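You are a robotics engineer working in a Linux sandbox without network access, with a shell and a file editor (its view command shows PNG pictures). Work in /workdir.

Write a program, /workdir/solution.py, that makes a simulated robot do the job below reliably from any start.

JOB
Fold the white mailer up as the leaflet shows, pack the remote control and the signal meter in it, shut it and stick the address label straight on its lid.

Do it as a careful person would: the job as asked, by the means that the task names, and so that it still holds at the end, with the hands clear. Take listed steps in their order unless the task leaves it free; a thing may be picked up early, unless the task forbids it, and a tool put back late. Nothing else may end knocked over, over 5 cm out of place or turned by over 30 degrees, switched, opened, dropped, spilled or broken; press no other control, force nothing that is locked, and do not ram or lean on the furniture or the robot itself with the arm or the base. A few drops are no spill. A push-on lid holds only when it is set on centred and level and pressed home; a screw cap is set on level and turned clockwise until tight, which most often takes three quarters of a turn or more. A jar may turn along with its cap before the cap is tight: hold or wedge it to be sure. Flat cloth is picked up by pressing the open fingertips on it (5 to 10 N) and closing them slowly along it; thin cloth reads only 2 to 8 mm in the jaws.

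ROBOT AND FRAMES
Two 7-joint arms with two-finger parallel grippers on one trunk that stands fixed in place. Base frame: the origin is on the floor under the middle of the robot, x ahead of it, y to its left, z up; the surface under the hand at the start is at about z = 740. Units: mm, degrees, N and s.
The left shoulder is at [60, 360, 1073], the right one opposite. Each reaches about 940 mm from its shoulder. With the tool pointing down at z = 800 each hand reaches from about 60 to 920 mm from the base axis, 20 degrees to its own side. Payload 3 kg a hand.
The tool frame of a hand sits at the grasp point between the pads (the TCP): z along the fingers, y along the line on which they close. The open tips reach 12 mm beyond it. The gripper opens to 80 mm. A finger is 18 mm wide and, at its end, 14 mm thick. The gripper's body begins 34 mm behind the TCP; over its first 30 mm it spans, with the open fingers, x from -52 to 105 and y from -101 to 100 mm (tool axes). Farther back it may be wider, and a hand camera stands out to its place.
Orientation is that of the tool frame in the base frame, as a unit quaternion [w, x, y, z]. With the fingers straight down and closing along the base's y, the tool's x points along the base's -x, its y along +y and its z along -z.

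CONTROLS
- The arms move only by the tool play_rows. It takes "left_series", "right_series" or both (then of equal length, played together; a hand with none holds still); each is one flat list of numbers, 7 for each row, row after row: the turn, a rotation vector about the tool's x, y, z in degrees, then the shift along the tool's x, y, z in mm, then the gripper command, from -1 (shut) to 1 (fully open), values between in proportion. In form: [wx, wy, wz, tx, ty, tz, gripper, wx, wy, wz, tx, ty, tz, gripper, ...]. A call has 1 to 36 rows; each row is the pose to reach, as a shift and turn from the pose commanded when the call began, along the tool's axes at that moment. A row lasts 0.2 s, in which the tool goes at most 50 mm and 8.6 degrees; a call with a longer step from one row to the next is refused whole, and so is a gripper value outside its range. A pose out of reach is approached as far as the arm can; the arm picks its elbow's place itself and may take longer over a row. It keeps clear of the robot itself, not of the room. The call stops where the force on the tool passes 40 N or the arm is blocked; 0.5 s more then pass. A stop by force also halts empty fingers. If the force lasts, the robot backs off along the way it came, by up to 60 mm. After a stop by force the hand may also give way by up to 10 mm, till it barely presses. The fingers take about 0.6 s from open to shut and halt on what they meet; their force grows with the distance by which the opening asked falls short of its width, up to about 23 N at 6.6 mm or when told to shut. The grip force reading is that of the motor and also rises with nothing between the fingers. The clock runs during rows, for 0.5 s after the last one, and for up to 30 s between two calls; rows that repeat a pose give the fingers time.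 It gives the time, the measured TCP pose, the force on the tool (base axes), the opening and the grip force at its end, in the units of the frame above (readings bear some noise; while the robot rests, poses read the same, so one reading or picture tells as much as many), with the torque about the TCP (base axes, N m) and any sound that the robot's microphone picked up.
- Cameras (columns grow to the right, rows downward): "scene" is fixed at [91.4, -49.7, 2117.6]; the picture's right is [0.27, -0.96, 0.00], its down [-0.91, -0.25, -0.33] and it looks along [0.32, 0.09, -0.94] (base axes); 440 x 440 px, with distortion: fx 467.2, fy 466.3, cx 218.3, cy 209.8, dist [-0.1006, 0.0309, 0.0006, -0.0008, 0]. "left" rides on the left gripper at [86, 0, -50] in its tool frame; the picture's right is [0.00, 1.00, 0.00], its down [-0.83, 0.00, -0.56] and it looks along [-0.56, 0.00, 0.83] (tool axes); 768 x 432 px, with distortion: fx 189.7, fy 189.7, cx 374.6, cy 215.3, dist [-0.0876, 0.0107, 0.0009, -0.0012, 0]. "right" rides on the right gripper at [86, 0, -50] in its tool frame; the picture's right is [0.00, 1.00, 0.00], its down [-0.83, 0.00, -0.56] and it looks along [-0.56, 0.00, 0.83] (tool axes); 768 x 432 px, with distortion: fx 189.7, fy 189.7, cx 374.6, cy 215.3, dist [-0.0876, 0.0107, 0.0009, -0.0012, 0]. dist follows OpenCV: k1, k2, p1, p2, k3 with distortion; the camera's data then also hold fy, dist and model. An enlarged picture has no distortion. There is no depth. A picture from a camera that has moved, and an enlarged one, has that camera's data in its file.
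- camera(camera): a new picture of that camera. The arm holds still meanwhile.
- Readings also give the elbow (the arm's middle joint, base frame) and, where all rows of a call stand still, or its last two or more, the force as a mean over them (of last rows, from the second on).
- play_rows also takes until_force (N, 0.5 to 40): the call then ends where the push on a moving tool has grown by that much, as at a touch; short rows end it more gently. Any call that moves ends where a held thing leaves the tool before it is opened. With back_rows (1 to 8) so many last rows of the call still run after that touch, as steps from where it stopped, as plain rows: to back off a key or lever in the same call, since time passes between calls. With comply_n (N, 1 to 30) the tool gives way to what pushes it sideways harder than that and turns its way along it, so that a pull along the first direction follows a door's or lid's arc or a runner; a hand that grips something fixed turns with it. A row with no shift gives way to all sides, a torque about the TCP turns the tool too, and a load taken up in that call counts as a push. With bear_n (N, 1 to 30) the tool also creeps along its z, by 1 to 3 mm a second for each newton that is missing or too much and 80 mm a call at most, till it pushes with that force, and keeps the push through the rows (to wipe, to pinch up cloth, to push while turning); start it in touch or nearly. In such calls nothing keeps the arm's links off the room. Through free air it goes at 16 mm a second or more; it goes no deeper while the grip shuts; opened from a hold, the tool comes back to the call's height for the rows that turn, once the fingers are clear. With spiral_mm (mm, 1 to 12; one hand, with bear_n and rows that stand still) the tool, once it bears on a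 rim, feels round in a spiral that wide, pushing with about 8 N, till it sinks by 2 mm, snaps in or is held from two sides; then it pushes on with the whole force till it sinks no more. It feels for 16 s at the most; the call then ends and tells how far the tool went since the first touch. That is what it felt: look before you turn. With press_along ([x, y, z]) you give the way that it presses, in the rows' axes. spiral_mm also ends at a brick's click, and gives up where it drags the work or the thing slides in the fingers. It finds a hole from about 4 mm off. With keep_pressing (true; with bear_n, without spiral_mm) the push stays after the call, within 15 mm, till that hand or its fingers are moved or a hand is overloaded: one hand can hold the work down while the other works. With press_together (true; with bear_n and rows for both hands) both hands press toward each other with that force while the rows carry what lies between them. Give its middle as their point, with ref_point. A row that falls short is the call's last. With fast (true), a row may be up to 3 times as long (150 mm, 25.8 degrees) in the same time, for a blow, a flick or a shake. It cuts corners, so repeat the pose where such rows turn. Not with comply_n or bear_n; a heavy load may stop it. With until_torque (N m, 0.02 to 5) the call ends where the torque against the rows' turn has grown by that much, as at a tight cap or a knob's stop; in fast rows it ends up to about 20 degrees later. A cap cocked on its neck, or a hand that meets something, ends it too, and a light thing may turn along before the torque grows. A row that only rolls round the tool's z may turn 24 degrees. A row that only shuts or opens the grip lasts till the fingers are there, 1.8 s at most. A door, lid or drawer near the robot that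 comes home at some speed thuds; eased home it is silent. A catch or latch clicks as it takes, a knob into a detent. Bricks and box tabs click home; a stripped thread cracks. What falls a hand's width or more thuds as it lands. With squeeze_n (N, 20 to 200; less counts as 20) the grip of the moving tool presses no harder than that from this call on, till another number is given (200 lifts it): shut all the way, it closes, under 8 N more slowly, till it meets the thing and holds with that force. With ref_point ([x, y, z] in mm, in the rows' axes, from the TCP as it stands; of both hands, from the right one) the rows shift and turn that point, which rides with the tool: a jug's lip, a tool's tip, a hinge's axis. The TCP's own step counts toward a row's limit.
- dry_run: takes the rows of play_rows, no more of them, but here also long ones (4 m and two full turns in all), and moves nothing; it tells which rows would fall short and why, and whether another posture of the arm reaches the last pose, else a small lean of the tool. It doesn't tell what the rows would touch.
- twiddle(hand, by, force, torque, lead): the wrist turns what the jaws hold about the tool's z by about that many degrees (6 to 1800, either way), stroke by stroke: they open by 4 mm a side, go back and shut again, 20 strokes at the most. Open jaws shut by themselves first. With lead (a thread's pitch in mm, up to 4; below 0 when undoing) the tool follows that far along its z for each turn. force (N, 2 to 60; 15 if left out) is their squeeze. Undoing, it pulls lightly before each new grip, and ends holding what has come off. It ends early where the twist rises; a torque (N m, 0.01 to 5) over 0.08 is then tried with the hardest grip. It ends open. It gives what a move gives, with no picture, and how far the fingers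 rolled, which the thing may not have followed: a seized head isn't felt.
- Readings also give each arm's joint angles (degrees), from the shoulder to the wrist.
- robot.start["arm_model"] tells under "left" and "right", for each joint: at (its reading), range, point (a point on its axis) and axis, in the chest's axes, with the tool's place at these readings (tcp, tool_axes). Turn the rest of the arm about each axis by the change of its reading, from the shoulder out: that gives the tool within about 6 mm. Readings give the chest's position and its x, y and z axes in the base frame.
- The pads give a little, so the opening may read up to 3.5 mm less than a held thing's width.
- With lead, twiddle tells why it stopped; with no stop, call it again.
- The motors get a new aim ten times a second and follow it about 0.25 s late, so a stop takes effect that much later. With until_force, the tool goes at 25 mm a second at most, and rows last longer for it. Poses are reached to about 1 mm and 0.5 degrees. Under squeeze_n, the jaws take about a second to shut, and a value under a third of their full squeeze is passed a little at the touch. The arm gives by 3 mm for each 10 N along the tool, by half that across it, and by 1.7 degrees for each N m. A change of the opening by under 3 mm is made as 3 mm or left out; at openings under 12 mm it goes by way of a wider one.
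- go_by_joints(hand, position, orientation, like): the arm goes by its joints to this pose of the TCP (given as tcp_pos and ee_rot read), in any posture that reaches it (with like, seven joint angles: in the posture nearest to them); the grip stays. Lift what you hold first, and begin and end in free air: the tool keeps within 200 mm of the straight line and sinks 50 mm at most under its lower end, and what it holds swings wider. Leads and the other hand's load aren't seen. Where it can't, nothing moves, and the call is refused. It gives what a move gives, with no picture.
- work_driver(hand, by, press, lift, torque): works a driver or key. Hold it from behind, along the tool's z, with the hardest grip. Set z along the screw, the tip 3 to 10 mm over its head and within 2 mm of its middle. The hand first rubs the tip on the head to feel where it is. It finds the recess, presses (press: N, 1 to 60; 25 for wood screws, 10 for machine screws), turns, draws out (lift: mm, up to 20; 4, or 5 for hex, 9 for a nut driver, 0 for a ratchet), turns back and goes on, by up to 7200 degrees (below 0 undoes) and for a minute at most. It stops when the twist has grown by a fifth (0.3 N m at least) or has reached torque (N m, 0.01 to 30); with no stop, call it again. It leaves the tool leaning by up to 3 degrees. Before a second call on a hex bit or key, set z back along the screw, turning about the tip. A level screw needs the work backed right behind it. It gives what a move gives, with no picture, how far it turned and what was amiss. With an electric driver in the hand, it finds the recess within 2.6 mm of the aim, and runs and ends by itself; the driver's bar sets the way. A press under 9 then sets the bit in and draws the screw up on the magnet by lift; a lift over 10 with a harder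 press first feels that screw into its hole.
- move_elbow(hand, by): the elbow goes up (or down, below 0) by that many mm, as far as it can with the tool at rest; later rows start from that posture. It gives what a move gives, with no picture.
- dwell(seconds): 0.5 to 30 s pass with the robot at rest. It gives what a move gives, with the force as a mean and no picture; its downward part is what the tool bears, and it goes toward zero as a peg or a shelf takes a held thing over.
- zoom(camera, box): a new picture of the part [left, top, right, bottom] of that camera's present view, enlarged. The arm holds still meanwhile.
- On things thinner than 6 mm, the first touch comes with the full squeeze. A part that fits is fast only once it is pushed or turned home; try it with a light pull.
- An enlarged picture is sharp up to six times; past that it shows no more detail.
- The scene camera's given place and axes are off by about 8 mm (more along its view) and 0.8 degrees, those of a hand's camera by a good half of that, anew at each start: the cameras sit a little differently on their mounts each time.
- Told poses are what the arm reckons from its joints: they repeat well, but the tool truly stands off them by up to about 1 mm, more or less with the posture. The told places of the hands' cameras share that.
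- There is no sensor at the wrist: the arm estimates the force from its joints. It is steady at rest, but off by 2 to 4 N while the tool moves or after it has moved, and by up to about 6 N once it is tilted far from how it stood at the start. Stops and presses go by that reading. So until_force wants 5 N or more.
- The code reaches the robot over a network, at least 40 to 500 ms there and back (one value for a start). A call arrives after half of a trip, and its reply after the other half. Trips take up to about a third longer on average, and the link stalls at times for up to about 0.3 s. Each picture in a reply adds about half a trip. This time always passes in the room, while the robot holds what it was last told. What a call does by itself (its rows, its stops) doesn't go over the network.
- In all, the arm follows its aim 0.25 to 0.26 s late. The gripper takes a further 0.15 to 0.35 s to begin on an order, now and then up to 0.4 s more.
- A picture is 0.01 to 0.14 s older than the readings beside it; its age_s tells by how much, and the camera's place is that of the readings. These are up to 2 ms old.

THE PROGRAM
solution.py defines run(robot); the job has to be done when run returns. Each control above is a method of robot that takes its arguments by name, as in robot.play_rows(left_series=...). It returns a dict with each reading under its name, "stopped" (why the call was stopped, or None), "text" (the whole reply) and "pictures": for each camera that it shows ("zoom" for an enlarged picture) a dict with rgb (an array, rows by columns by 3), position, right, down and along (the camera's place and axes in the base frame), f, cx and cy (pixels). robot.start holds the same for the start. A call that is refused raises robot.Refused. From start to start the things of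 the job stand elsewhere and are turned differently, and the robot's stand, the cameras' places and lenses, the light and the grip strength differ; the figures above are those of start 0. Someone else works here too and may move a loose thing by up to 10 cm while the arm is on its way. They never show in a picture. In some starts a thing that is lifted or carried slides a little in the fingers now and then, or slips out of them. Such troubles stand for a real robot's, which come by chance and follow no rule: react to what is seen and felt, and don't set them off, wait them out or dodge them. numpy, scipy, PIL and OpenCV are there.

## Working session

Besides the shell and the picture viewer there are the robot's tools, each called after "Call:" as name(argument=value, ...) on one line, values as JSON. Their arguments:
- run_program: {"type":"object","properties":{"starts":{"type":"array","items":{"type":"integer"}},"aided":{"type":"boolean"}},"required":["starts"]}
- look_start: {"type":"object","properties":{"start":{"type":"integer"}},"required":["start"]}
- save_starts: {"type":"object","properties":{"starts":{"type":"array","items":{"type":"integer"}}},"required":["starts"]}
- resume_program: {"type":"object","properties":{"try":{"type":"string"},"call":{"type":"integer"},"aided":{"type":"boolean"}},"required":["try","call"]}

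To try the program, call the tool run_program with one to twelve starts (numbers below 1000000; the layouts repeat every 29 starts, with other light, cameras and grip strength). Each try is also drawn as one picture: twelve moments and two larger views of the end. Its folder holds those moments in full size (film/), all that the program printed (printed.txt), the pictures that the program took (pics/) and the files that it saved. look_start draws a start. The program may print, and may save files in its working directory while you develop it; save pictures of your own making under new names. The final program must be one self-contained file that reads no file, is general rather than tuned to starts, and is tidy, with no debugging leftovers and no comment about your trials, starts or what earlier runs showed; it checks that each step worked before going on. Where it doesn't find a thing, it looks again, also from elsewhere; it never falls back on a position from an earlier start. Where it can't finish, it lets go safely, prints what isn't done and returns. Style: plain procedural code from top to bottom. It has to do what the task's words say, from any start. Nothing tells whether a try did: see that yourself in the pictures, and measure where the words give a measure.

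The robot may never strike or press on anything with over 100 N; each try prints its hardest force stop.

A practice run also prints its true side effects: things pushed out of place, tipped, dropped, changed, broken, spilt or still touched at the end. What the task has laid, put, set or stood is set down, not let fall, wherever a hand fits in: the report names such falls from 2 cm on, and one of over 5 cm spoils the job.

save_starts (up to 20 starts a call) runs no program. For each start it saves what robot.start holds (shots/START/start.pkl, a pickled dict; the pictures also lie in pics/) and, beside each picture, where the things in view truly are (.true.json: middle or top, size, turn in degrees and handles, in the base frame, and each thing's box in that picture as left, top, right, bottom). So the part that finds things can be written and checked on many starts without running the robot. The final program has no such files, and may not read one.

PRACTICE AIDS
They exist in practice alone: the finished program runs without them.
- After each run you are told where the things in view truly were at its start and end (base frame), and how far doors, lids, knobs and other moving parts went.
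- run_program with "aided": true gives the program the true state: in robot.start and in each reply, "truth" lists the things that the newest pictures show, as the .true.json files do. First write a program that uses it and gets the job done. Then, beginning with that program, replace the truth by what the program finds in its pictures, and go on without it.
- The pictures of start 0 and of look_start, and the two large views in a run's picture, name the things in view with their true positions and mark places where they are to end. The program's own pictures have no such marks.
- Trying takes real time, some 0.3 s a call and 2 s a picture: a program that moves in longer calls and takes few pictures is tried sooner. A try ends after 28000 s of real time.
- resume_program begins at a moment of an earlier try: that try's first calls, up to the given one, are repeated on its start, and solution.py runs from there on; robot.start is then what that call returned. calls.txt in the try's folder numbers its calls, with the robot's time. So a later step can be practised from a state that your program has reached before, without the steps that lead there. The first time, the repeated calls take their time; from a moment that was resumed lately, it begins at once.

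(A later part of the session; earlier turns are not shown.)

```bash
cd /workdir; cat src/e_fold.py src/f_pack.py
```

```text
# ---------------------------------------------------------------- sliding the mailer about

def in_corner(where, corner, axes, gap, z):
    """Shut fingers in a corner between an ear and a side wall of the flat blank."""
    half = abs(spin(where[2]).T @ axes)[:2, :2] @ (9, 13)
    return at(*corner * (half + (140.2, 53.8) + gap), z, axes, 0, where=where)


def slide_blank(grips, path):
    def both(places, *lifts):
        return {hand: [in_corner(where, *grip, *lift) for where in places for lift in lifts]
                for hand, grip in grips.items()}

    bring_hands({hand: way[0] for hand, way in both(path[:1], (5, 170)).items()})
    move(both(path[:1], (5, 40)), mm=30)
    move(both(path[:1], (5, 8), (5, 3), (5, 0.3)), mm=9)
    check_on_table(HANDS)
    move(both(path[:1], (0, 0.6)), mm=4)
    move(both(path, (0, 0.6)), mm=16, degrees=4)
    move(both(path[-1:], (3, 0.6), (4, 5), (4, 60)), mm=25)
    set_place("box", path[-1])


def check_on_table(hands):
    for hand in hands:
        if measured(hand)[0][2] - arm[hand][0][2] > 1.8:
            raise Trouble("a finger came down on something")


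def wall_grip(hand, z=38, opening=0, where=None, u=64):
    """Fingers astride the standing front wall."""
    return at(SIDE[hand] * u, -53, z, tool(mirrored(hand, 0), 18, mirrored(hand, 180), where), opening, where=where)


def pinch_card(hand):
    if jaws(hand, 0, 5) < 1.0:
        raise Trouble("the card was not between the fingers")


def drag(path):
    """Take the mailer along a path by its front wall."""
    hand = max(HANDS, key=lambda hand: min(
        400 + (hand == "right"), *(np.linalg.norm((wall_grip(hand, where=where, u=100)[0] - SHOULDER[hand])[:2])
                                   for where in path)))
    bring_hands({hand: wall_grip(hand, 170, 26, u=30), OTHER[hand]: aside(OTHER[hand])})
    go(hand, wall_grip(hand, 75, 26, u=30))
    go(hand, wall_grip(hand, 42, 26, u=30), mm=10)
    pinch_card(hand)
    go(hand, *[wall_grip(hand, 42, where=where, u=30) for where in path], mm=15)
    set_place("box", path[-1])
    jaws(hand, 22)
    go(hand, wall_grip(hand, 90, 22, u=30), mm=20)


def make_ready(stage, facing=-90):
    """Bring the mailer to a place with room for a stage, and move loose things out of that room."""
    for _ in range(9):
        start = place("box")
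        goal = work_place(stage, start, facing)
        path, plan = [], None
        if world["front"] < 60 and np.any(goal != start):
            plan = plan_slide(start, goal)
            path = [where for _, places in plan for where in places]
        elif np.any(goal != start):
            path = between(start, (*goal[:2], start[2] + wrap(goal[2] - start[2])))
        taken = room_taken(stage, goal, path)
        in_the_way = [name for name in loose_items() if np.any(taken & covered([footprint(name)], place(name)))]
        if not in_the_way and not path:
            return
        try:
            if in_the_way:
                park(in_the_way[0], taken)
            elif plan:
                slide_blank(*plan[0])
            else:
                drag(path)
        except (Trouble, arm["robot"].Refused) as trouble:
            recover(trouble)
        look()
    raise Trouble("the mailer could not be brought to a free place")


# ---------------------------------------------------------------- creasing the flat flaps

def on_flap(angle, radius, above):
    """Distance from the crease and height of a point by a flap that stands at an angle."""
    return radius * unit(angle) + above * unit(angle + 90) + (0, 1.5)


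def flap_finger(u, v, azimuth, camera, lean=0):
    """Gives the poses that put the outer corner of the leading finger at a distance from a crease and a height."""
    axes = leaning(camera, lean)
    lead = -np.sign(along_box(axes[:, 1])[:2] @ unit(azimuth))

    def finger(distance, z, opening=0):
        return lowest_at(*(distance * unit(azimuth) + (u, v)), z, axes, opening, lead * (opening / 2 + 13))
    return finger


def hold_down(hand, u, v, axes, against=(0, 0), opening=80, newtons=30):
    """Pin the card to the table with open fingers, leaning against the push that is to come."""
    go(hand, lowest_at(u, v, 40, axes, opening))
    go(hand, lowest_at(u, v, 15, axes, opening), mm=13)
    go(hand, lowest_at(u, v, 2, axes, opening), mm=5)
    bear(hand, newtons)
    bear(hand, newtons, spin(world["box", "yaw"]) @ np.append((force(hand)[:2] - against) / 3, 0), rows=3)


def pry_up(hand, finger, length, azimuth):
    """Push on the edge of a flat flap and take it up by friction, so that it stays a little off the table."""
    go(hand, finger(length + 5, 40))
    go(hand, finger(length + 5, 8), finger(length + 5, 0.3), finger(length + 3, 0.3), mm=9)
    check_on_table([hand])
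    free = force(hand)[:2] @ unit(azimuth)
    go(hand, finger(length - 3, 0.3), mm=3)
    radius = length - 3 - np.clip((11 - force(hand)[:2] @ unit(azimuth) + free) / 2.5, -2, 4)
    go(hand, *[finger(*on_flap(angle, radius, -1.2)) for angle in range(0, 51, 5)], mm=9)
    go(hand, finger(*on_flap(50, length + 6, -1.2)), finger(length + 5, 0.6 * length), finger(length + 5, 2), mm=12)


def sweep_over(fingers, length, angle, radius, seconds=6):
    """Get under raised flaps, fold them far over and keep them there, so that they spring back to upright."""
    path = []
    for now in np.interp(np.linspace(0, 1, 29), (0, 0.6, 1), (11, 90, angle)):
        spot = on_flap(now, radius, -1.5)
        if now <= 90:
            spot = on_flap(now, length - 3, -1.5) - (0, np.interp(now, (45, 90), (8, length - 3 - radius)))
        path.append((*spot, np.clip((now - 40) * 1.2, 0, 80)))
    move({hand: [finger(*spot) for spot in path] for hand, finger in fingers.items()}, mm=12)
    wait(seconds)
    path = path[:-13:-2] + [(28, radius, 80), (28, 90, 80)]
    move({hand: [finger(*spot) for spot in path] for hand, finger in fingers.items()}, mm=20)


def raise_front_wall():
    hand = "left" if world["box", "y"] < 0 else "right"
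    other, sign = OTHER[hand], SIDE[hand]
    finger, holder = flap_finger(sign * 24, -51.5, -90, mirrored(hand, 0), 22), leaning(mirrored(other, 0), 22)
    bring_hands({hand: at(sign * 45, -130, 160, leaning(mirrored(hand, 0), 22)),
                 other: at(-sign * 60, 30, 160, holder, 80)})
    if world["front"] < 12:
        hold_down(other, -sign * 24, 30, holder, (0, 5))
        pry_up(hand, finger, 59, -90)
        lift_off(other)
    else:
        go(hand, finger(65, 40), finger(65, 2), mm=15)
    hold_down(other, -sign * 24, 125, holder, (0, 5))
    sweep_over({hand: finger}, 59, 159, 44)
    lift_off(other)
    world["front"] = 88.0


def crease_tuck():
    finger, holder = flap_finger(24, 210.1, 90, 0, 22), leaning(180, 22)
    bring_hands({"left": at(-60, 90, 160, holder, 80), "right": at(60, 270, 160, leaning(0, 22))})
    hold_down("left", -24, 90, holder, (0, -5))
    if world["tuck"] < 12:
        pry_up("right", finger, 52.4, 90)
    else:
        go("right", finger(60, 40), finger(60, 2), mm=15)
    sweep_over({"right": finger}, 52.4, 115, 38)
    lift_off("left")
    world["tuck"] = 65.0


def crease_wings():
    """Both wings at once, so that the two pushes balance."""
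    fingers = {hand: flap_finger(SIDE[hand] * 84.5, 170, mirrored(hand, 0), 270) for hand in HANDS}
    length = 48.5

    def both(*spots):
        return {hand: [finger(*spot) for spot in spots] for hand, finger in fingers.items()}

    bring_hands({hand: finger(length + 30, 160) for hand, finger in fingers.items()})
    move(both((length + 9, 40)))
    move(both((length + 9, 8), (length + 8, 0.5), (length + 4, 0.5)), mm=9)
    check_on_table(HANDS)
    if max(world[hand + " wing"] for hand in HANDS) < 12:
        move(both((length + 2, 0.5), (length - 1, 0.5), (length - 3.5, 0.5)), mm=7)
        move(both(*[on_flap(angle, length - 3.5, -0.8) for angle in range(0, 46, 5)]), mm=9)
        move(both(on_flap(45, length + 6, -0.8), (length + 8, 0.6 * length), (length + 8, 2)), mm=12)
    sweep_over(fingers, length, 152, 27)
    world["left wing"] = world["right wing"] = 88.0


# ---------------------------------------------------------------- standing the walls up

def raise_back_wall():
    """Carry the lid forward by its wing, keeping it about level, so that the back wall folds over the floor."""
    def wing(wall, lid, opening=0, above=4):
        spot = (51.5, 1.5) + 59 * unit(wall) + 26 * unit(lid) + above * unit(lid + 90)
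        return at(84.5, *spot, leaning(270, lid), opening)

    holder, wall, lid = leaning(270, 24), world["back"], world["back"] + world["lid"]
    bring_hands({"left": lowest_at(-150, -10, 150, leaning(270, 10), 80), "right": wing(wall, lid, 36, 160)})
    go("left", lowest_at(-150, -22, 40, holder, 80))
    hold_down("left", -40, -22, holder, (0, -4), newtons=27)
    go("right", wing(wall, lid, 36, 60))
    go("right", wing(wall, lid, 36), mm=14)
    pinch_card("right")
    go("right", *[wing(now, np.interp(now, (0, 30, 70, 160), (0, 14, 8, 10))) for now in np.linspace(wall + 5, 159, 34)], mm=10)
    wait(6)
    go("right", *[wing(now, 10) for now in range(150, 89, -10)], mm=12)
    go("right", *[wing(90, 10, 30)] * 3, wing(90, 10, 30, 80))
    lift_off("left", 30)
    go("left", lowest_at(-40, -26, 130, holder, 80))
    world["back"], world["lid"] = 83.0, -77.0


def fold_ears(hand):
    """Swing the two ears on a hand's side far in, while the other hand pins the opposite side down."""
    other, sign = OTHER[hand], SIDE[hand]

    def ear(end, angle, opening=0, z=31):
        wall = world[end] - 90
        axes = leaning(mirrored(hand, -angle), 12) if end == "back" else tool(mirrored(hand, 180 + angle))
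        u, v = (92.3, 51.5) + 38 * unit(-angle) - (0, 15 * np.sin(np.radians(wall)))
        return at(sign * u, v if end == "back" else -v, z, axes, opening, (0, 0, 12))

    holder = tool(mirrored(other, 0))
    bring_hands({other: at(-sign * 200, 0, 150, holder, 64), hand: ear("back", 90, 80, 150)})
    hold_down(other, -sign * 180, 0, holder, opening=64, newtons=28)
    for end, least in (("back", 5), ("front", 12)):
        name = f"{hand} {end} ear"
        if world[name] > 65:
            continue
        start = max(least, world[name])
        go(hand, ear(end, 90, 80, 110), ear(end, start, 80, 110), ear(end, start, 80, 70))
        go(hand, ear(end, start, 80), mm=14)
        pinch_card(hand)
        go(hand, *[ear(end, angle) for angle in np.linspace(start, 160, 22)], mm=12)
        wait(8)
        go(hand, *[ear(end, angle) for angle in np.linspace(160, 90, 10)], *[ear(end, 90, 30)] * 3, ear(end, 90, 30, 110), mm=20)
        world[name] = 86.0
    lift_off(other)


def roll_side(hand):
    """Stand a side wall up and roll its inner wall over the ears, while the other hand holds the front wall."""
    other, sign = OTHER[hand], SIDE[hand]

    def finger(u, z, opening=0, v=-30, tilt=0, inner=False):
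        across = sign * (1 if inner else -1) * np.sign(along_box(tool(270)[:, 1])[0]) * (opening / 2 + 13)
        return at(sign * u, v, z, tool(270, tilt, mirrored(hand, 180)), opening, (0, across, 12))

    def hem(distance, z, opening=0):
        return finger(160 + distance, z, opening)

    bring_hands({other: wall_grip(other, 160, 36), hand: finger(226, 160)})
    go(other, wall_grip(other, 75, 36))
    go(other, wall_grip(other, 38, 36), mm=13)
    pinch_card(other)
    if world[hand + " inner"] < 12 and world[hand + " outer"] < 12:
        pry_up(hand, hem, 57, mirrored(hand, 0))
    else:
        go(hand, finger(226, 40), finger(226, 2), mm=12)
    go(hand, finger(214, 2), finger(210, 16), finger(204, 32, 12), finger(184, 61, 12), finger(160, 81, 12), mm=6)
    arc = [(95.8, 1.5) + 100.3 * unit(angle + 22.5) for angle in range(35, 93, 3)]
    go(hand, *[finger(*spot, 12) for spot in arc], *[finger(*arc[-1], 12, tilt=tilt) for tilt in range(0, 36, 5)])
    over = []
    for angle in np.linspace(142, 215, 18):
        sink = np.clip((angle - 142) / 15, 0, 1) * np.array([1.5 * unit(angle)[1], 2.5])
        over.append(finger(*((95.4, 60.5) + 14.8 * unit(angle - 22) - sink), 12, tilt=max(0, 195 - angle), inner=True))
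    go(hand, *over, finger(44, 70, 12), mm=4, degrees=5)
    go(hand, *[finger(44, 70, 70)] * 3)
    go(hand, finger(45, 54, 62, -20), finger(51, 40, 40, -10), finger(63, 31, 23, 0), finger(72, 31, 13, 0), mm=6)
    seat_tab(hand)
    go(other, *[wall_grip(other, 38, 30)] * 3, wall_grip(other, 120, 30))
    for part in ("outer", "top", "inner"):
        world[f"{hand} {part}"] = 90.0


def seat_tab(hand):
    """Squeeze the double wall, and press it down with the palm, till its tab clicks into the slot."""
    def astride(z, opening, u=92.3):
        return at(SIDE[hand] * u, 0, z, tool(270), opening)

    go(hand, *[astride(31, 28, 86)] * 3, astride(21.5, 28, 86), mm=4)
    go(hand, *[astride(21, 2 * (99 - u), u) for u in (87.5, 89, 90.5, 92)], *[astride(21, 0)] * 4)
    jaws(hand, 15, 3)
    free, clicks, z = force(hand)[2], arm["clicks"], 14
    go(hand, astride(z, 15), mm=3, slack=30)
    for _ in range(4):
        z -= np.clip((26 - force(hand)[2] + free) / 3, 0, 5)
        go(hand, *[astride(z, 15)] * 3, mm=2, slack=30)
        jaws(hand, 0, 15, slack=30)
        jaws(hand, 15, 6, slack=30)
        if arm["clicks"] > clicks and tip(hand)[2] < 17.5:
            break
    world[hand, "clicked"] = arm["clicks"] > clicks or tip(hand)[2] < 16.4
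    go(hand, *[astride(20, 40)] * 4, astride(90, 40))


# ---------------------------------------------------------------- the remote control and the meter

def item_grip(where, camera, z, opening=0, roll=0):
    return at(0, 0, z, tool(camera, roll, 90, where), opening, where=where)


def outward_camera(hand, where):
    """Of an item's two ends, the azimuth of the one that points to a hand's own side."""
    return 0 if SIDE[hand] * np.sin(np.radians(where[2])) < 0 else 180


def pick_up(hand, name):
    """Take an item from the table by its long sides. Gives the side of it on which the camera is."""
    breadth = SIZES[name][1]
    bring_hands({hand: item_grip(place(name), outward_camera(hand, place(name)), 200, 80),
                 OTHER[hand]: aside(OTHER[hand])})
    if relocate(hand, name) == np.inf:
        search_for(name)
    for _ in range(4):
        camera = outward_camera(hand, place(name))
        top = heights(("box", "label", "leaflet"))
        if collides(top, item_grip(place(name), camera, 6, breadth + 24)):
            camera = 180 - camera
        if wrist_roll(hand, item_grip(place(name), camera, 75)) > 60:
            rise()
            travel(hand, item_grip(place(name), camera, 200, 80))
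        go(hand, item_grip(place(name), camera, 75, 80), mm=25)
        moved = relocate(hand, name)
        if moved < 12:
            break
        if moved == np.inf:
            search_for(name)
    else:
        raise Trouble(f"the {name} does not lie still")
    camera = min((0, 180), key=lambda side: np.linalg.norm(tool(side, where=place(name)) - arm[hand][1]))
    go(hand, item_grip(place(name), camera, 32, breadth + 22), mm=12)
    if not go(hand, item_grip(place(name), camera, 6, breadth + 22), mm=5, until_force=9):
        raise Trouble(f"a finger came down on something by the {name}")
    if abs(jaws(hand, 0, 6) - breadth) > 4:
        raise Trouble(f"the {name} was not between the fingers")
    arm["holding"] = (hand, place(name), camera)
    carry(hand, name, item_grip(place(name), camera, 40))
    return camera


def carry(hand, name, *way):
    go(hand, *way, mm=20, degrees=6)
    if abs(width(hand) - SIZES[name][1]) > 6:
        arm["holding"] = None
        raise Trouble(f"the {name} slipped out of the fingers")


def set_down(hand, where, camera):
    go(hand, item_grip(where, camera, 40), mm=20, degrees=6)
    go(hand, item_grip(where, camera, 5), mm=5, until_force=7)
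    arm["holding"] = None
    jaws(hand, width(hand) + 16)
    go(hand, shifted(hand, (0, 0, 60)), mm=20)


def search_for(name):
    """Look over the whole table for a thing that is not where it was."""
    rise()
    for x in (420, 560):
        bring_hands({hand: watching(hand, x, 30 - SIDE[hand] * 280, 400) for hand in HANDS})
        if find([wide_view(hand) for hand in HANDS], name):
            return
    raise Trouble(f"the {name} was not found")


def park(name, taken):
    """Lay an item down on the nearest free part of the table."""
    hand = "left" if world[name, "y"] > world["box", "y"] else "right"
    camera = pick_up(hand, name)
    start = place(name)
    things = ["label", "leaflet", *(other for other in loose_items() if other != name)]
    busy = taken | (heights(["box", *things]) > 0) | ~on_table(15) | (abs(GRID[..., 1]) < 310)
    room = cv2.distanceTransform(np.uint8(~busy), cv2.DIST_L2, 5) * CELL
    top, outline = heights(["box", *things]), rim(footprint(name), 10)[0][:, :2]
    options = []
    for middle in GRID[::4, ::4][room[::4, ::4] > 30]:
        for swing in (0, 45, -45, 90, -90):
            where = np.array([*middle, start[2] + swing])
            gap = under(room, laid(outline, where)).min()
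            options.append((np.linalg.norm(middle - start[:2]) + abs(swing) / 2 + 12 * max(0, 40 - gap), *where))
    for _, *where in sorted(options):
        pose = item_grip(where, camera, 6, 80)
        if within_reach(hand, pose) and wrist_roll(hand, pose) < 130 and not collides(top, pose):
            carry(hand, name, item_grip(start, camera, 130), item_grip(where, camera, 130))
            set_down(hand, where, camera)
            set_place(name, where)
            return
    raise Trouble(f"there is no free place for the {name}")


def pack(name):
    """Lower an item lengthwise into the box, till it or the palm is just short of touching."""
    hand = "left" if world[name, "y"] > world["box", "y"] else "right"
    camera, where = pick_up(hand, name), place("box")
    inside = mirrored(hand, 0)
    z = 26 if world["packed"] else 19.5
    carry(hand, name, item_grip(place(name), camera, 135))
    if wrist_roll(hand, item_grip(where, inside, 135)) > 120:
        travel(hand, item_grip(where, inside, 150))
    carry(hand, name, item_grip(where, inside, 135, roll=4), item_grip(where, inside, 80, roll=4))
    go(hand, item_grip(where, inside, z, roll=4), mm=5, until_force=8)
    if tip(hand)[2] > z + 14:
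        raise Trouble(f"the {name} caught on the rim")
    arm["holding"] = None
    jaws(hand, SIZES[name][1] + 7)
    go(hand, shifted(hand, (0, 0, 110)), mm=15)


def lies_inside(name):
    """Whether both cameras see the item's colour over the floor of the box."""
    kind, height = "dark" if name == "remote" else "yellow", 35 if world["packed"] else 19
    seen = np.min([table_map([close_view(hand, "box")], kind, height) for hand in HANDS], axis=0)
    return np.sum(seen[covered([rectangle(-64, 64, -30, 40)], place("box"))]) * CELL ** 2 > 1000


# ---------------------------------------------------------------- the lid

def on_lid(swing, radius, tuck=0, further=0, above=1.5):
    """(v, z) by the outside of the lid, or further on by the tuck flap. The swing is 0 laid back and 180 shut."""
    return (52.5, 60.5) + radius * unit(swing) + further * unit(swing + tuck) + above * unit(swing + tuck - 90)


def fence(azimuth, distance, z=36):
    """Open fingers that lean in on the front or the back wall."""
    return at(*(distance + 3) * unit(azimuth), z, leaning(azimuth, 45), 80, (-6, 0, 9))


def swing_lid(front, back):
    """Take the lid far over from behind, so that it stays about upright, while the other hand steadies the box."""
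    pusher, holder = leaning(90, 55), leaning(270, 28)

    def behind(swing, gap=0):
        clear = 3 + gap + 14 * max(0, unit(35 - swing)[1])
        return at(0, *on_lid(swing, 86, above=1.5 + clear), pusher, 50, (np.interp(swing, (115, 135), (-6, 6)), 0, 9))

    start = np.clip(world["back"] + world["lid"], 0, 90)
    first = behind(start, 5)
    away = first[0] - 45 * pusher[:, 2] + (0, 0, -15)
    bring_hands({back: (away + (0, 0, 100), *first[1:]), front: at(0, -51.5, 170, holder, 60)})
    move({back: [(away, *first[1:])], front: [at(0, -51.5, 80, holder, 60)]}, mm=20)
    go(front, at(0, -51.5, 59, holder, 60), mm=5)
    bear(front, 18)
    go(back, first, *[behind(swing) for swing in np.linspace(start, 100, 26)], mm=10)
    wait(3)
    lift_off(front, 10)
    go(front, at(0, -85, 68, holder, 80), fence(270, 75), mm=15)
    go(front, fence(270, 53.3), mm=6)
    go(back, *[behind(swing) for swing in np.linspace(100, 127, 8)], mm=10)
    wait(2)
    go(front, fence(270, 120, 45), mm=15)
    go(back, *[behind(swing) for swing in np.linspace(127, 150, 7)], mm=10)
    wait(4)
    go(back, *[behind(swing) for swing in np.linspace(150, 70, 14)], at(0, 140, 190, pusher, 50), mm=20)
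    world["back"], world["lid"] = 88.0, 12.0


def tuck_in(front, back):
    """Astride lid and tuck flap, fold the flap in and press the lid home; the other hand backs the box."""
    camera = mirrored(front, 180)

    def pushing(swing, roll, opening, radius=80, up=0):
        axes = tool(camera, roll, 90)
        return at(0, *(on_lid(swing, radius) + (0, up)), axes, opening,
                  (0, np.sign(along_box(axes[:, 1])[1]) * opening / 2, 12))

    def squeezing(swing, tuck):
        lid, flap = on_lid(swing, 80), on_lid(swing, 99.6, tuck, 27)
        roll = np.degrees(np.arctan2(*(lid - flap)[::-1]))
        return at(0, *(lid + flap) / 2, tool(camera, roll, 90), np.linalg.norm(lid - flap))

    start = min(world["back"] + world["lid"] - 8, 136)
    bring_hands({back: fence(90, 170, 130), front: at(0, 0, 240, tool(camera), 80)})
    go(front, pushing(start, -8, 80, 85, 70))
    go(front, *[pushing(swing, np.interp(swing, (90, 144), (-8, 5)), 80, np.interp(swing, (90, 144), (85, 80)))
                for swing in np.linspace(start, 144, 16)], mm=9, degrees=5)
    go(back, fence(90, 110, 45), fence(90, 70))
    go(back, fence(90, 53.3), mm=6)
    go(front, *[squeezing(144, tuck) for tuck in np.linspace(min(72, world["tuck"]), 114, 11)],
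       *[squeezing(144, 114)] * 4, *[squeezing(swing, 114) for swing in np.linspace(144, 157, 8)], mm=6, degrees=5)
    roll = np.degrees(np.arcsin(along_box(arm[front][1][:, 2])[1]))
    go(front, *[pushing(swing, np.interp(swing, (157, 178), (roll, -3)), np.interp(swing, (157, 166), (28, 34)))
                for swing in np.linspace(157, 187, 30)], mm=6, degrees=5, slack=20)
    wait(2)
    go(front, pushing(170, -3, 34), at(0, -40, 200, tool(camera), 34), mm=10)
    go(back, fence(90, 70), fence(90, 170, 130))
    world["back"], world["lid"], world["tuck"] = 90.0, 90.0, 90.0
```

```bash
cd /workdir; cat src/g_label.py src/h_run.py; cat dev/debug.py
```

```text
# ---------------------------------------------------------------- the label

LABEL_U = 22  # the leaflet shows the label this far to the right of the lid's middle


def forward(hand, joints):
    """The pose of the tool, and a point on each joint's axis and its direction, at some joint angles."""
    start = arm["robot"].start
    model = start["arm_model"][hand]
    axes, origin = np.array(start["chest axes"]).T, np.array(start["chest position"], float)
    pivots, directions = [], []
    for pivot, direction, angle in zip(model["point"], model["axis"], joints - np.array(model["at"])):
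        pivots.append(origin + axes @ pivot)
        directions.append(axes @ direction)
        axes = axes @ turn(direction, angle)
        origin = pivots[-1] - axes @ pivot
    return origin + axes @ model["tcp"], axes @ np.array(model["tool_axes"]).T, np.array(pivots), np.array(directions)


def solve_joints(hand, pose, joints):
    """Joint angles near the given ones that reach a pose well inside their ranges, or None."""
    low, high = np.array(arm["robot"].start["arm_model"][hand]["range"]).T + [[9], [-9]]
    for _ in range(40):
        position, axes, pivots, directions = forward(hand, joints)
        error = np.append((pose[0] - position) / 300, cv2.Rodrigues(pose[1] @ axes.T)[0])
        if abs(error).max() < 0.004:
            return joints
        slopes = np.hstack([np.cross(directions, position - pivots) / 300, directions]).T
        for _ in range(2):
            step = np.degrees(slopes.T @ np.linalg.solve(slopes @ slopes.T + 0.003 * np.eye(6), error))
            slopes[:, ((joints <= low) & (step < 0)) | ((joints >= high) & (step > 0))] = 0
        joints = np.clip(joints + step * min(1, 25 / (abs(step).max() + 1e-9)), low, high)
    return None


def posture_for(hand, poses):
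    """The posture at the first of some poses from which the arm passes them all most easily, and that ease."""
    low, high = np.array(arm["robot"].start["arm_model"][hand]["range"]).T
    best = (-np.inf, None)
    for wrist in (-110, -50, 50, 110):
        for roll in (-135, 45):
            path = [np.array([natural_joints(hand, *poses[0][:2])[0], 20, 0, 135, wrist, 50, roll], float)]
            for pose in poses:
                path.append(None if path[-1] is None else solve_joints(hand, pose, path[-1]))
            if path[-1] is None:
                continue
            path = np.array(path[1:])
            pivots = np.array([forward(hand, joints)[2] for joints in path])
            ease = min(30, (path - low).min() * 1.5, (high - path).min() * 1.5, abs(path[:, 5]).min(),
                       45 - abs(np.diff(path, axis=0)).max(), (pivots[:, 3, 2].min() - 1080) / 4,
                       (pivots[:, 4:, 0].min() - 170) / 2, (pivots[:, 4:, 2].min() - TABLE - 120) / 2)
            if ease > best[0]:
                best = (ease, path[0])
    return best


def label_grip(where, grip, u, v, z, opening=0):
    """Jaws above and below the end of a label, which slopes down from them along v; the hand is skewed in its plane."""
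    slope, skew, flip = grip
    axes = spin(where[2]) @ turn((1, 0, 0), -slope) @ spin(skew) @ np.array([(-flip, 0, 0), (0, 0, 1), (0, flip, 0)])
    return at(u, v, z, axes, opening, where=where)


def peel_poses(grip):
    """Above the feeder, round the label's free end, shut on it, and peeled off."""
    slope = grip[0]

    def by_bar(back, up, opening=0):
        v, z = (-22, 77) + back * unit(180 - slope) + up * unit(90 - slope)
        return label_grip(place("label"), grip, 0, v, z, opening)

    return ([by_bar(90, 60, 44), by_bar(40, 0, 44), by_bar(1, 0, 44)],
            [by_bar(back, 0, opening) for back, opening in ((1, 36), (1, 30), (2, 24), (2, 18), (3, 12), (4, 6), (4, 0))],
            [by_bar(14, 3), by_bar(25, 12), by_bar(40, 34), by_bar(90, 70)])


def laying_poses(grip, u=LABEL_U, length=65):
    """Far edge on the lid, then down in an arc round that edge."""
    arc = [(41, 61) + (length - 0.5) * unit(180 - angle) for angle in range(grip[0] + 8, 19, -3)]
    return [label_grip(place("box"), grip, u, v, z) for v, z in [arc[0] + (0, 70), *arc, (42.5 - length, 73.5)]]


def showing_pose(grip):
    return label_grip(place("box"), grip, 0, -120, 170)


def choose_label_grip(hands, laying):
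    """The hand, the grip and the postures that suit the feeder best and, if laying, the lid as well."""
    top = heights(("box", "leaflet") if laying else ("leaflet",))
    best = (-np.inf, None)
    for hand in hands:
        for slope, skew in ((36, 0), (38, -15), (38, 15), (41, -30), (41, 30), (45, 0), (45, -45), (45, 45), (54, 0)):
            penalty = abs(skew) / 8 + (slope - 36) / 2 + 6 * (SIDE[hand] * world["label", "y"] > 0)
            for flip in (1, -1):
                grip = (slope, skew, flip)
                near, _, away = peel_poses(grip)
                ways = [near + away[2:]]
                if laying:
                    lay = laying_poses(grip)
                    ways.append([showing_pose(grip), lay[1], lay[-1], label_grip(place("box"), grip, LABEL_U, -75, 78)])
                if 30 - penalty > best[0] and not any(collides(top, pose) for pose in near):
                    eases, postures = zip(*(posture_for(hand, way) for way in ways))
                    if min(eases) - penalty > best[0]:
                        best = (min(eases) - penalty, (hand, grip, postures))
    if best[1] is None:
        raise Trouble("the label is out of reach")
    return best[1]


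def measure_label():
    for _ in range(3):
        x, y, _ = place("label")
        bring_hands({"left": aside("left"), "right": watching("right", np.clip(x - 50, 370, 640), y, 270)})
        moved = relocate("right", "label")
        if moved < 20:
            return
        if moved == np.inf:
            search_for("label")
    raise Trouble("the label was not found")


def take_label(hand):
    """Peel the label off the feeder and hold it up in front of the box. Gives the grip."""
    measure_label()
    _, grip, (taking, showing) = choose_label_grip([hand], True)
    near, shut, away = peel_poses(grip)
    other = OTHER[hand]
    travel(other, watching(other, 420, SIDE[hand] * 470, 400))
    travel(hand, near[0], taking)
    go(hand, *near[:2], mm=20)
    go(hand, near[2], mm=6)
    go(hand, *shut, *shut[-1:] * 4)
    go(hand, *away[:3], mm=4)
    go(hand, away[3], shifted(hand, away[3][0] - away[2][0] + (0, 0, 50)), mm=15)
    travel(hand, showing_pose(grip), showing)
    return grip


def label_in_hand(hand, grip):
    """See from the other hand how the label lies in the jaws: its skew, its offset sideways and its free length."""
    other, yaw = OTHER[hand], world["box", "yaw"]
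    axes = spin(yaw) @ turn((1, 0, 0), -grip[0] - 4)
    jaws_at = point(0, -120, 170)
    middle = jaws_at + 23 * axes[:, 1]
    feeder = place("label")
    set_place("label", (*middle[:2], yaw))
    world["label", "rise"], world["label", "roll"] = middle[2] - TABLE - 75, -grip[0] - 4.0
    pose = at(0, 120, 330, tool(90), 80, CAMERA)
    travel(other, pose)
    go(other, pose, pose)
    tally = fit_edges([close_view(other, "label")], "label", {**loose("label", 6, 4), ("label", "roll"): 2})
    offset = (point(0, 0, 75 + world["label", "rise"], place("label")) - jaws_at) @ axes
    skew = grip[1] + wrap(yaw - world["label", "yaw"]) * unit(grip[0])[0]
    set_place("label", feeder)
    world["label", "rise"] = world["label", "roll"] = 0.0
    if share(tally) < 0.4:
        raise Trouble("the label is not in the fingers")
    return skew, offset[0], 42 + offset[1]


def lay_label(hand):
    """Lay the far end on the lid, pin it with the other hand, and draw the finger out from under the near end."""
    other, grip = OTHER[hand], take_label(hand)
    skew, sideways, length = label_in_hand(hand, grip)
    grip, u, box = (grip[0], skew, grip[2]), LABEL_U - sideways, place("box")
    presser = leaning(90, 45)
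    go(other, lowest_at(LABEL_U, 90, 120, presser, 20))
    poses = laying_poses(grip, u, length)
    go(hand, poses[0])
    go(hand, poses[1], mm=12)
    go(hand, *poses[2:], mm=4)
    go(other, lowest_at(LABEL_U, 31, 75, presser, 20), mm=12)
    go(other, lowest_at(LABEL_U, 31, 57, presser, 20), mm=3)
    go(hand, *[label_grip(box, grip, u, 42.5 - length + part / 4, 73.5 + part / 3, part) for part in (4, 8, 12, 12)])
    go(hand, label_grip(box, grip, u, -72, 77.5, 12), mm=2)
    go(hand, label_grip(box, grip, u, -120, 170, 12), mm=20)
    go(other, lowest_at(LABEL_U, 31, 75, presser, 20), mm=6)


def press_label(hand):
    """Dab the label down from its far end to its near end."""
    axes = tool(270)
    bring_hands({OTHER[hand]: aside(OTHER[hand]), hand: at(LABEL_U, 30, 170, axes, 30)})
    go(hand, at(LABEL_U, 30, 75, axes, 30), mm=25)
    for v in (32, 16, 0, -16, -32):
        go(hand, *[at(LABEL_U, v, z, axes, opening) for opening in (30, 0)
                   for z in (66, 66, 66, 61, 58, 56.5, 56.5, 60, 66)], mm=12)
    go(hand, at(LABEL_U, -32, 150, axes, 0), mm=20)


def label_is_on():
    """Whether the label's print shows where it belongs on the lid."""
    spots = point(0, 0, 0) + filled([(rectangle(LABEL_U - 24, LABEL_U + 24, -36, 36), 61)]) @ spin(world["box", "yaw"]).T
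    view = close_view("right", "box")
    low, high = np.int32(project(view, spots).min(axis=0)), np.int32(project(view, spots).max(axis=0))
    patch = view["tones"][low[1]:high[1], low[0]:high[0], 1]
    return np.mean(patch < 0.7 * np.percentile(patch, 80)) > 0.04


# ---------------------------------------------------------------- the job

def recover(trouble):
    """Let go of whatever is held without dropping it, and take both hands up."""
    print("Trouble:", trouble)
    try:
        if arm["holding"]:
            hand, where, camera = arm["holding"]
            go(hand, shifted(hand, (0, 0, TABLE + 150 - arm[hand][0][2])), item_grip(where, camera, 135), mm=20)
            set_down(hand, where, camera)
        for hand in HANDS:
            arm[hand] = (*measured(hand), min(80, width(hand) + 10))
        move({hand: [shifted(hand, (0, 0, 2))] * 4 for hand in HANDS}, slack=99)
        move({hand: [shifted(hand, (0, 0, max(0, TABLE + 200 - arm[hand][0][2])))] for hand in HANDS}, mm=15, slack=99)
    except (Trouble, arm["robot"].Refused) as more:
        print("Trouble:", more)
    arm["holding"] = None
    for hand in HANDS:
        arm[hand] = (*measured(hand), arm[hand][2])


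def achieve(what, step, done, stage=None, **hinges):
    """Do a step and look at the result, up to three times."""
    for _ in range(3):
        if stage:
            make_ready(stage)
        try:
            step()
        except (Trouble, arm["robot"].Refused) as trouble:
            recover(trouble)
        look(**hinges)
        if done():
            return
    raise Trouble(what + " failed")


def fold_box():
    swings = np.arange(0, 130, 6)
    achieve("raising the front wall", raise_front_wall, lambda: world["front"] > 72, "front", front=swings)
    achieve("creasing the tuck flap", crease_tuck, lambda: world["tuck"] > 45, "flaps", tuck=swings)
    achieve("creasing the wings", crease_wings, lambda: min(world["left wing"], world["right wing"]) > 70, "flaps",
            left_wing=swings, right_wing=swings)
    achieve("raising the back wall", raise_back_wall, lambda: world["back"] > 68, "ears", back=swings, lid=swings - 114)
    for hand in ("right", "left"):
        ears = [hand + " back ear", hand + " front ear"]
        achieve("folding the ears in", lambda: fold_ears(hand), lambda: min(world[ear] for ear in ears) > 65, "ears",
                **dict.fromkeys(ears, swings[:16]))
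    for hand in ("right", "left"):
        parts = [f"{hand} {part}" for part in ("outer", "top", "inner")]
        achieve("rolling a side wall", lambda: roll_side(hand), lambda: world[parts[0]] > 82, hand,
                **dict.fromkeys(parts, swings[:16]))


def fill_box():
    for name in ITEMS:
        achieve("packing the " + name, lambda: pack(name), lambda: lies_inside(name))
        world["packed"].append(name)


def shut_box():
    """The box is first turned with its front to the hand that is to bring the label."""
    front = world["front hand"] = choose_label_grip(HANDS, False)[0]
    swings = np.arange(-90, 97, 6)
    achieve("turning the box", lambda: make_ready("lid", mirrored(front, 0)), lambda: True)
    achieve("swinging the lid up", lambda: swing_lid(front, OTHER[front]), lambda: world["back"] + world["lid"] > 80,
            lid=swings)
    achieve("shutting the lid", lambda: tuck_in(front, OTHER[front]), lambda: world["back"] + world["lid"] > 174,
            lid=swings, tuck=np.arange(30, 120, 6))


def label_box():
    achieve("laying the label on the lid", lambda: lay_label(world["front hand"]), label_is_on)
    achieve("sticking the label on", lambda: press_label(world["front hand"]), label_is_on)


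def run(robot):
    arm.update(robot=robot, reply=robot.start, clicks=0, holding=None)
    arm.update({hand: (*measured(hand), 80) for hand in HANDS})
    world.update({(hand, k): 0.0 for hand in HANDS for k in range(6)}, packed=[], **dict.fromkeys(PANELS, 0.0))
    set_place("box", (0, 0, 0))
    parts = [("finding the things", survey), ("folding the mailer", fold_box), ("packing it", fill_box),
             ("shutting it", shut_box), ("labelling it", label_box)]
    while parts:
        try:
            parts[0][1]()
        except (Trouble, robot.Refused) as trouble:
            recover(trouble)
            print("Not done:", ", ".join(name for name, _ in parts))
            return
        parts.pop(0)
    print("The mailer is folded, packed, shut and labelled.")


# ================================================================ development layer
import pickle, sys, time, traceback, base64, zlib
np.set_printoptions(precision=1, suppress=True, linewidth=220)
D = dict(n=0, k=0, truth={}, clock=0, views=[], cpu=0)
LOG = open("log.txt", "w")


def log(*a):
    print("[%d %.0fs]" % (D["n"], D["clock"]), *a, file=LOG, flush=True)


def where_am_i():
    names = [f.name + ":" + str(f.lineno) for f in traceback.extract_stack() if f.name not in (
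        "go", "move", "<lambda>", "achieve", "fold_box", "run", "fill_box", "shut_box", "label_box", "jaws", "travel", "call",
        "where_am_i", "_achieve", "<module>", "_run", "wait", "wrapped") and "solution" in f.filename]
    return ">".join(names[-2:])


class Proxy:
    def __init__(s, r, start):
        s._r, s.start, s.Refused = r, start, r.Refused

    def __getattr__(s, name):
        f = getattr(s._r, name)

        def call(**kw):
            D["n"] += 1
            try:
                r = f(**kw)
            except s.Refused as e:
                log("REFUSED", name, where_am_i(), e)
                raise
            D["clock"] = r.get("clock", D["clock"])
            if name in ("camera", "zoom"):
                for t in r.get("truth", []):
                    D["truth"][t["name"].replace("white mailer ", "")] = dict(t, n=D["n"])
                log(name, where_am_i(), kw)
            else:
                old, arm["reply"] = arm["reply"], r
                hands = [h for h in HANDS if h + "_series" in kw or kw.get("hand") == h] or HANDS
                log(name[:4], where_am_i(), *[f"| {h[0]} {tip(h)} F{force(h)} w{width(h):.1f}" + (
                    " q%s" % np.round(r[h + "_joint angles"]).astype(int) if JOINTS or name != "play_rows" else "") for h in hands],
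                    r.get("heard") or "", ("STOP " + r["stopped"][:90]) if r["stopped"] else "")
                arm["reply"] = old
            return r
        return call


TN = {"front": "front wall", "back": "back wall", "lid": "lid", "tuck": "tuck flap"}
for _s in HANDS:
    TN.update({_s + " wing": _s + " lid wing", _s + " front ear": _s + " front ear", _s + " back ear": _s + " back ear",
               _s + " outer": _s + " outer wall", _s + " top": _s + " wall top", _s + " inner": _s + " inner wall"})
THING = {"box": "white mailer", "remote": "remote control", "meter": "signal meter", "label": "address label"}


def against_truth(name):
    t = D["truth"].get(THING[name])
    if not t or ("box", "x") not in world or (name, "x") not in world:
        return ""
    d = place(name)[:2] - t["centre"][:2]
    d = d @ spin(t["yaw"])[:2, :2]
    return f"{name} err uv{d} yaw {wrap(world[name, 'yaw'] - t['yaw'], 360 if name in ('box', 'label') else 180):.1f} (age {D['n'] - t['n']})"


def short(name):
    return "".join(w[0] for w in name.split()) if " " in name else name


def hinge_report():
    out = []
    for name, true in TN.items():
        t = D["truth"].get(true)
        now = t["now"] if t and D["n"] - t["n"] < 4 else None
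        if abs(world[name]) > 4 or (now and abs(now) > 4):
            out.append(f"{short(name)}={world[name]:.0f}" + ("" if now is None else f"/{now:.0f}"))
    return " ".join(out)


def slim():
    w = dict(world)
    for h in HANDS:
        if (h, "lens") in w:
            w[h, "lens"] = {k: (np.zeros(v.shape, np.uint8) if k == "rgb" else v) for k, v in w[h, "lens"].items() if k != "tones"}
    return w


def traced(name, after):
    plain = globals()[name]

    def wrapped(*a, **kw):
        t = time.process_time()
        r = plain(*a, **kw)
        log("==", name, "cpu %.1f" % (time.process_time() - t), after(r, *a))
        return r
    globals()[name] = wrapped


_as_view = as_view


def as_view(hand, picture):
    view = _as_view(hand, picture)
    if KEEP:
        pickle.dump(dict(view={k: v for k, v in view.items() if k != "tones"}, world=slim() | {(h, "lens"): None for h in HANDS},
                         truth=D["truth"], reply={k: v for k, v in arm["reply"].items() if k.startswith(("left_", "right_"))}),
                    open("v%03d.pkl" % D["n"], "wb"))
    return view


traced("look", lambda r: f"{place('box')} share {share(r):.2f} {against_truth('box')} {hinge_report()}")
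traced("calibrate", lambda r: f"{place('box')} {against_truth('box')} mounts {np.array([[world[h, k] for k in range(6)] for h in HANDS]).ravel()}")
traced("survey", lambda r: f"edge {world['edge']} ends {world['ends']} leaflet {place('leaflet')} " + "; ".join(
    f"{n} {place(n)} {against_truth(n)}" for n in THING))
traced("find", lambda r, v, n, *a: f"{n} {r} {world.get((n, 'score'), 0):.2f} " + (str(place(n)) if r else ""))
traced("relocate", lambda r, h, n: f"{n} moved {r:.1f} {place(n)} {against_truth(n)}")
traced("work_place", lambda r, s, start, f: f"{s} {start} -> {r}")
traced("choose_label_grip", lambda r, *a: f"{r[:2]}")
traced("label_in_hand", lambda r, *a: f"{r}")
traced("lies_inside", lambda r, *a: f"{r}")
_achieve, _run, _recover = achieve, run, recover


def recover(trouble):
    log("TROUBLE", trouble, "".join(f" {f.name}:{f.lineno}" for f in traceback.extract_tb(trouble.__traceback__)))
    _recover(trouble)


def achieve(what, *a, **kw):
    D["k"] += 1
    if RESUME and D["k"] < RESUME["k"]:
        return
    if RESUME and D["k"] == RESUME["k"]:
        world.update(RESUME["world"])
        arm.update(RESUME["arm"])
    log("#### step", D["k"], what)
    pickle.dump(dict(k=D["k"], n=D["n"], world=slim(), arm={k: v for k, v in arm.items() if k != "robot"} | dict(
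        reply={k: v for k, v in arm["reply"].items() if k.startswith(("left_", "right_"))}),
        start={k: v for k, v in arm["robot"].start.items() if k not in ("pictures", "truth", "text")}), open("state%02d.pkl" % D["k"], "wb"))
    if D["k"] > STOP:
        raise SystemExit
    _achieve(what, *a, **kw)


def run(robot):
    if RESUME:
        D["n"] = RESUME["n"]
        globals()["survey"] = lambda: world.update(RESUME["world"], packed=[])
    try:
        _run(Proxy(robot, dict(RESUME["start"], **{k: v for k, v in robot.start.items() if k != "pictures"}) if RESUME else robot.start))
    except SystemExit:
        pass
    except Exception:
        log(traceback.format_exc())
        print(traceback.format_exc()[-700:])
    log("END cpu", time.process_time())
    print("step", D["k"], "calls", D["n"], "t", D["clock"])
```

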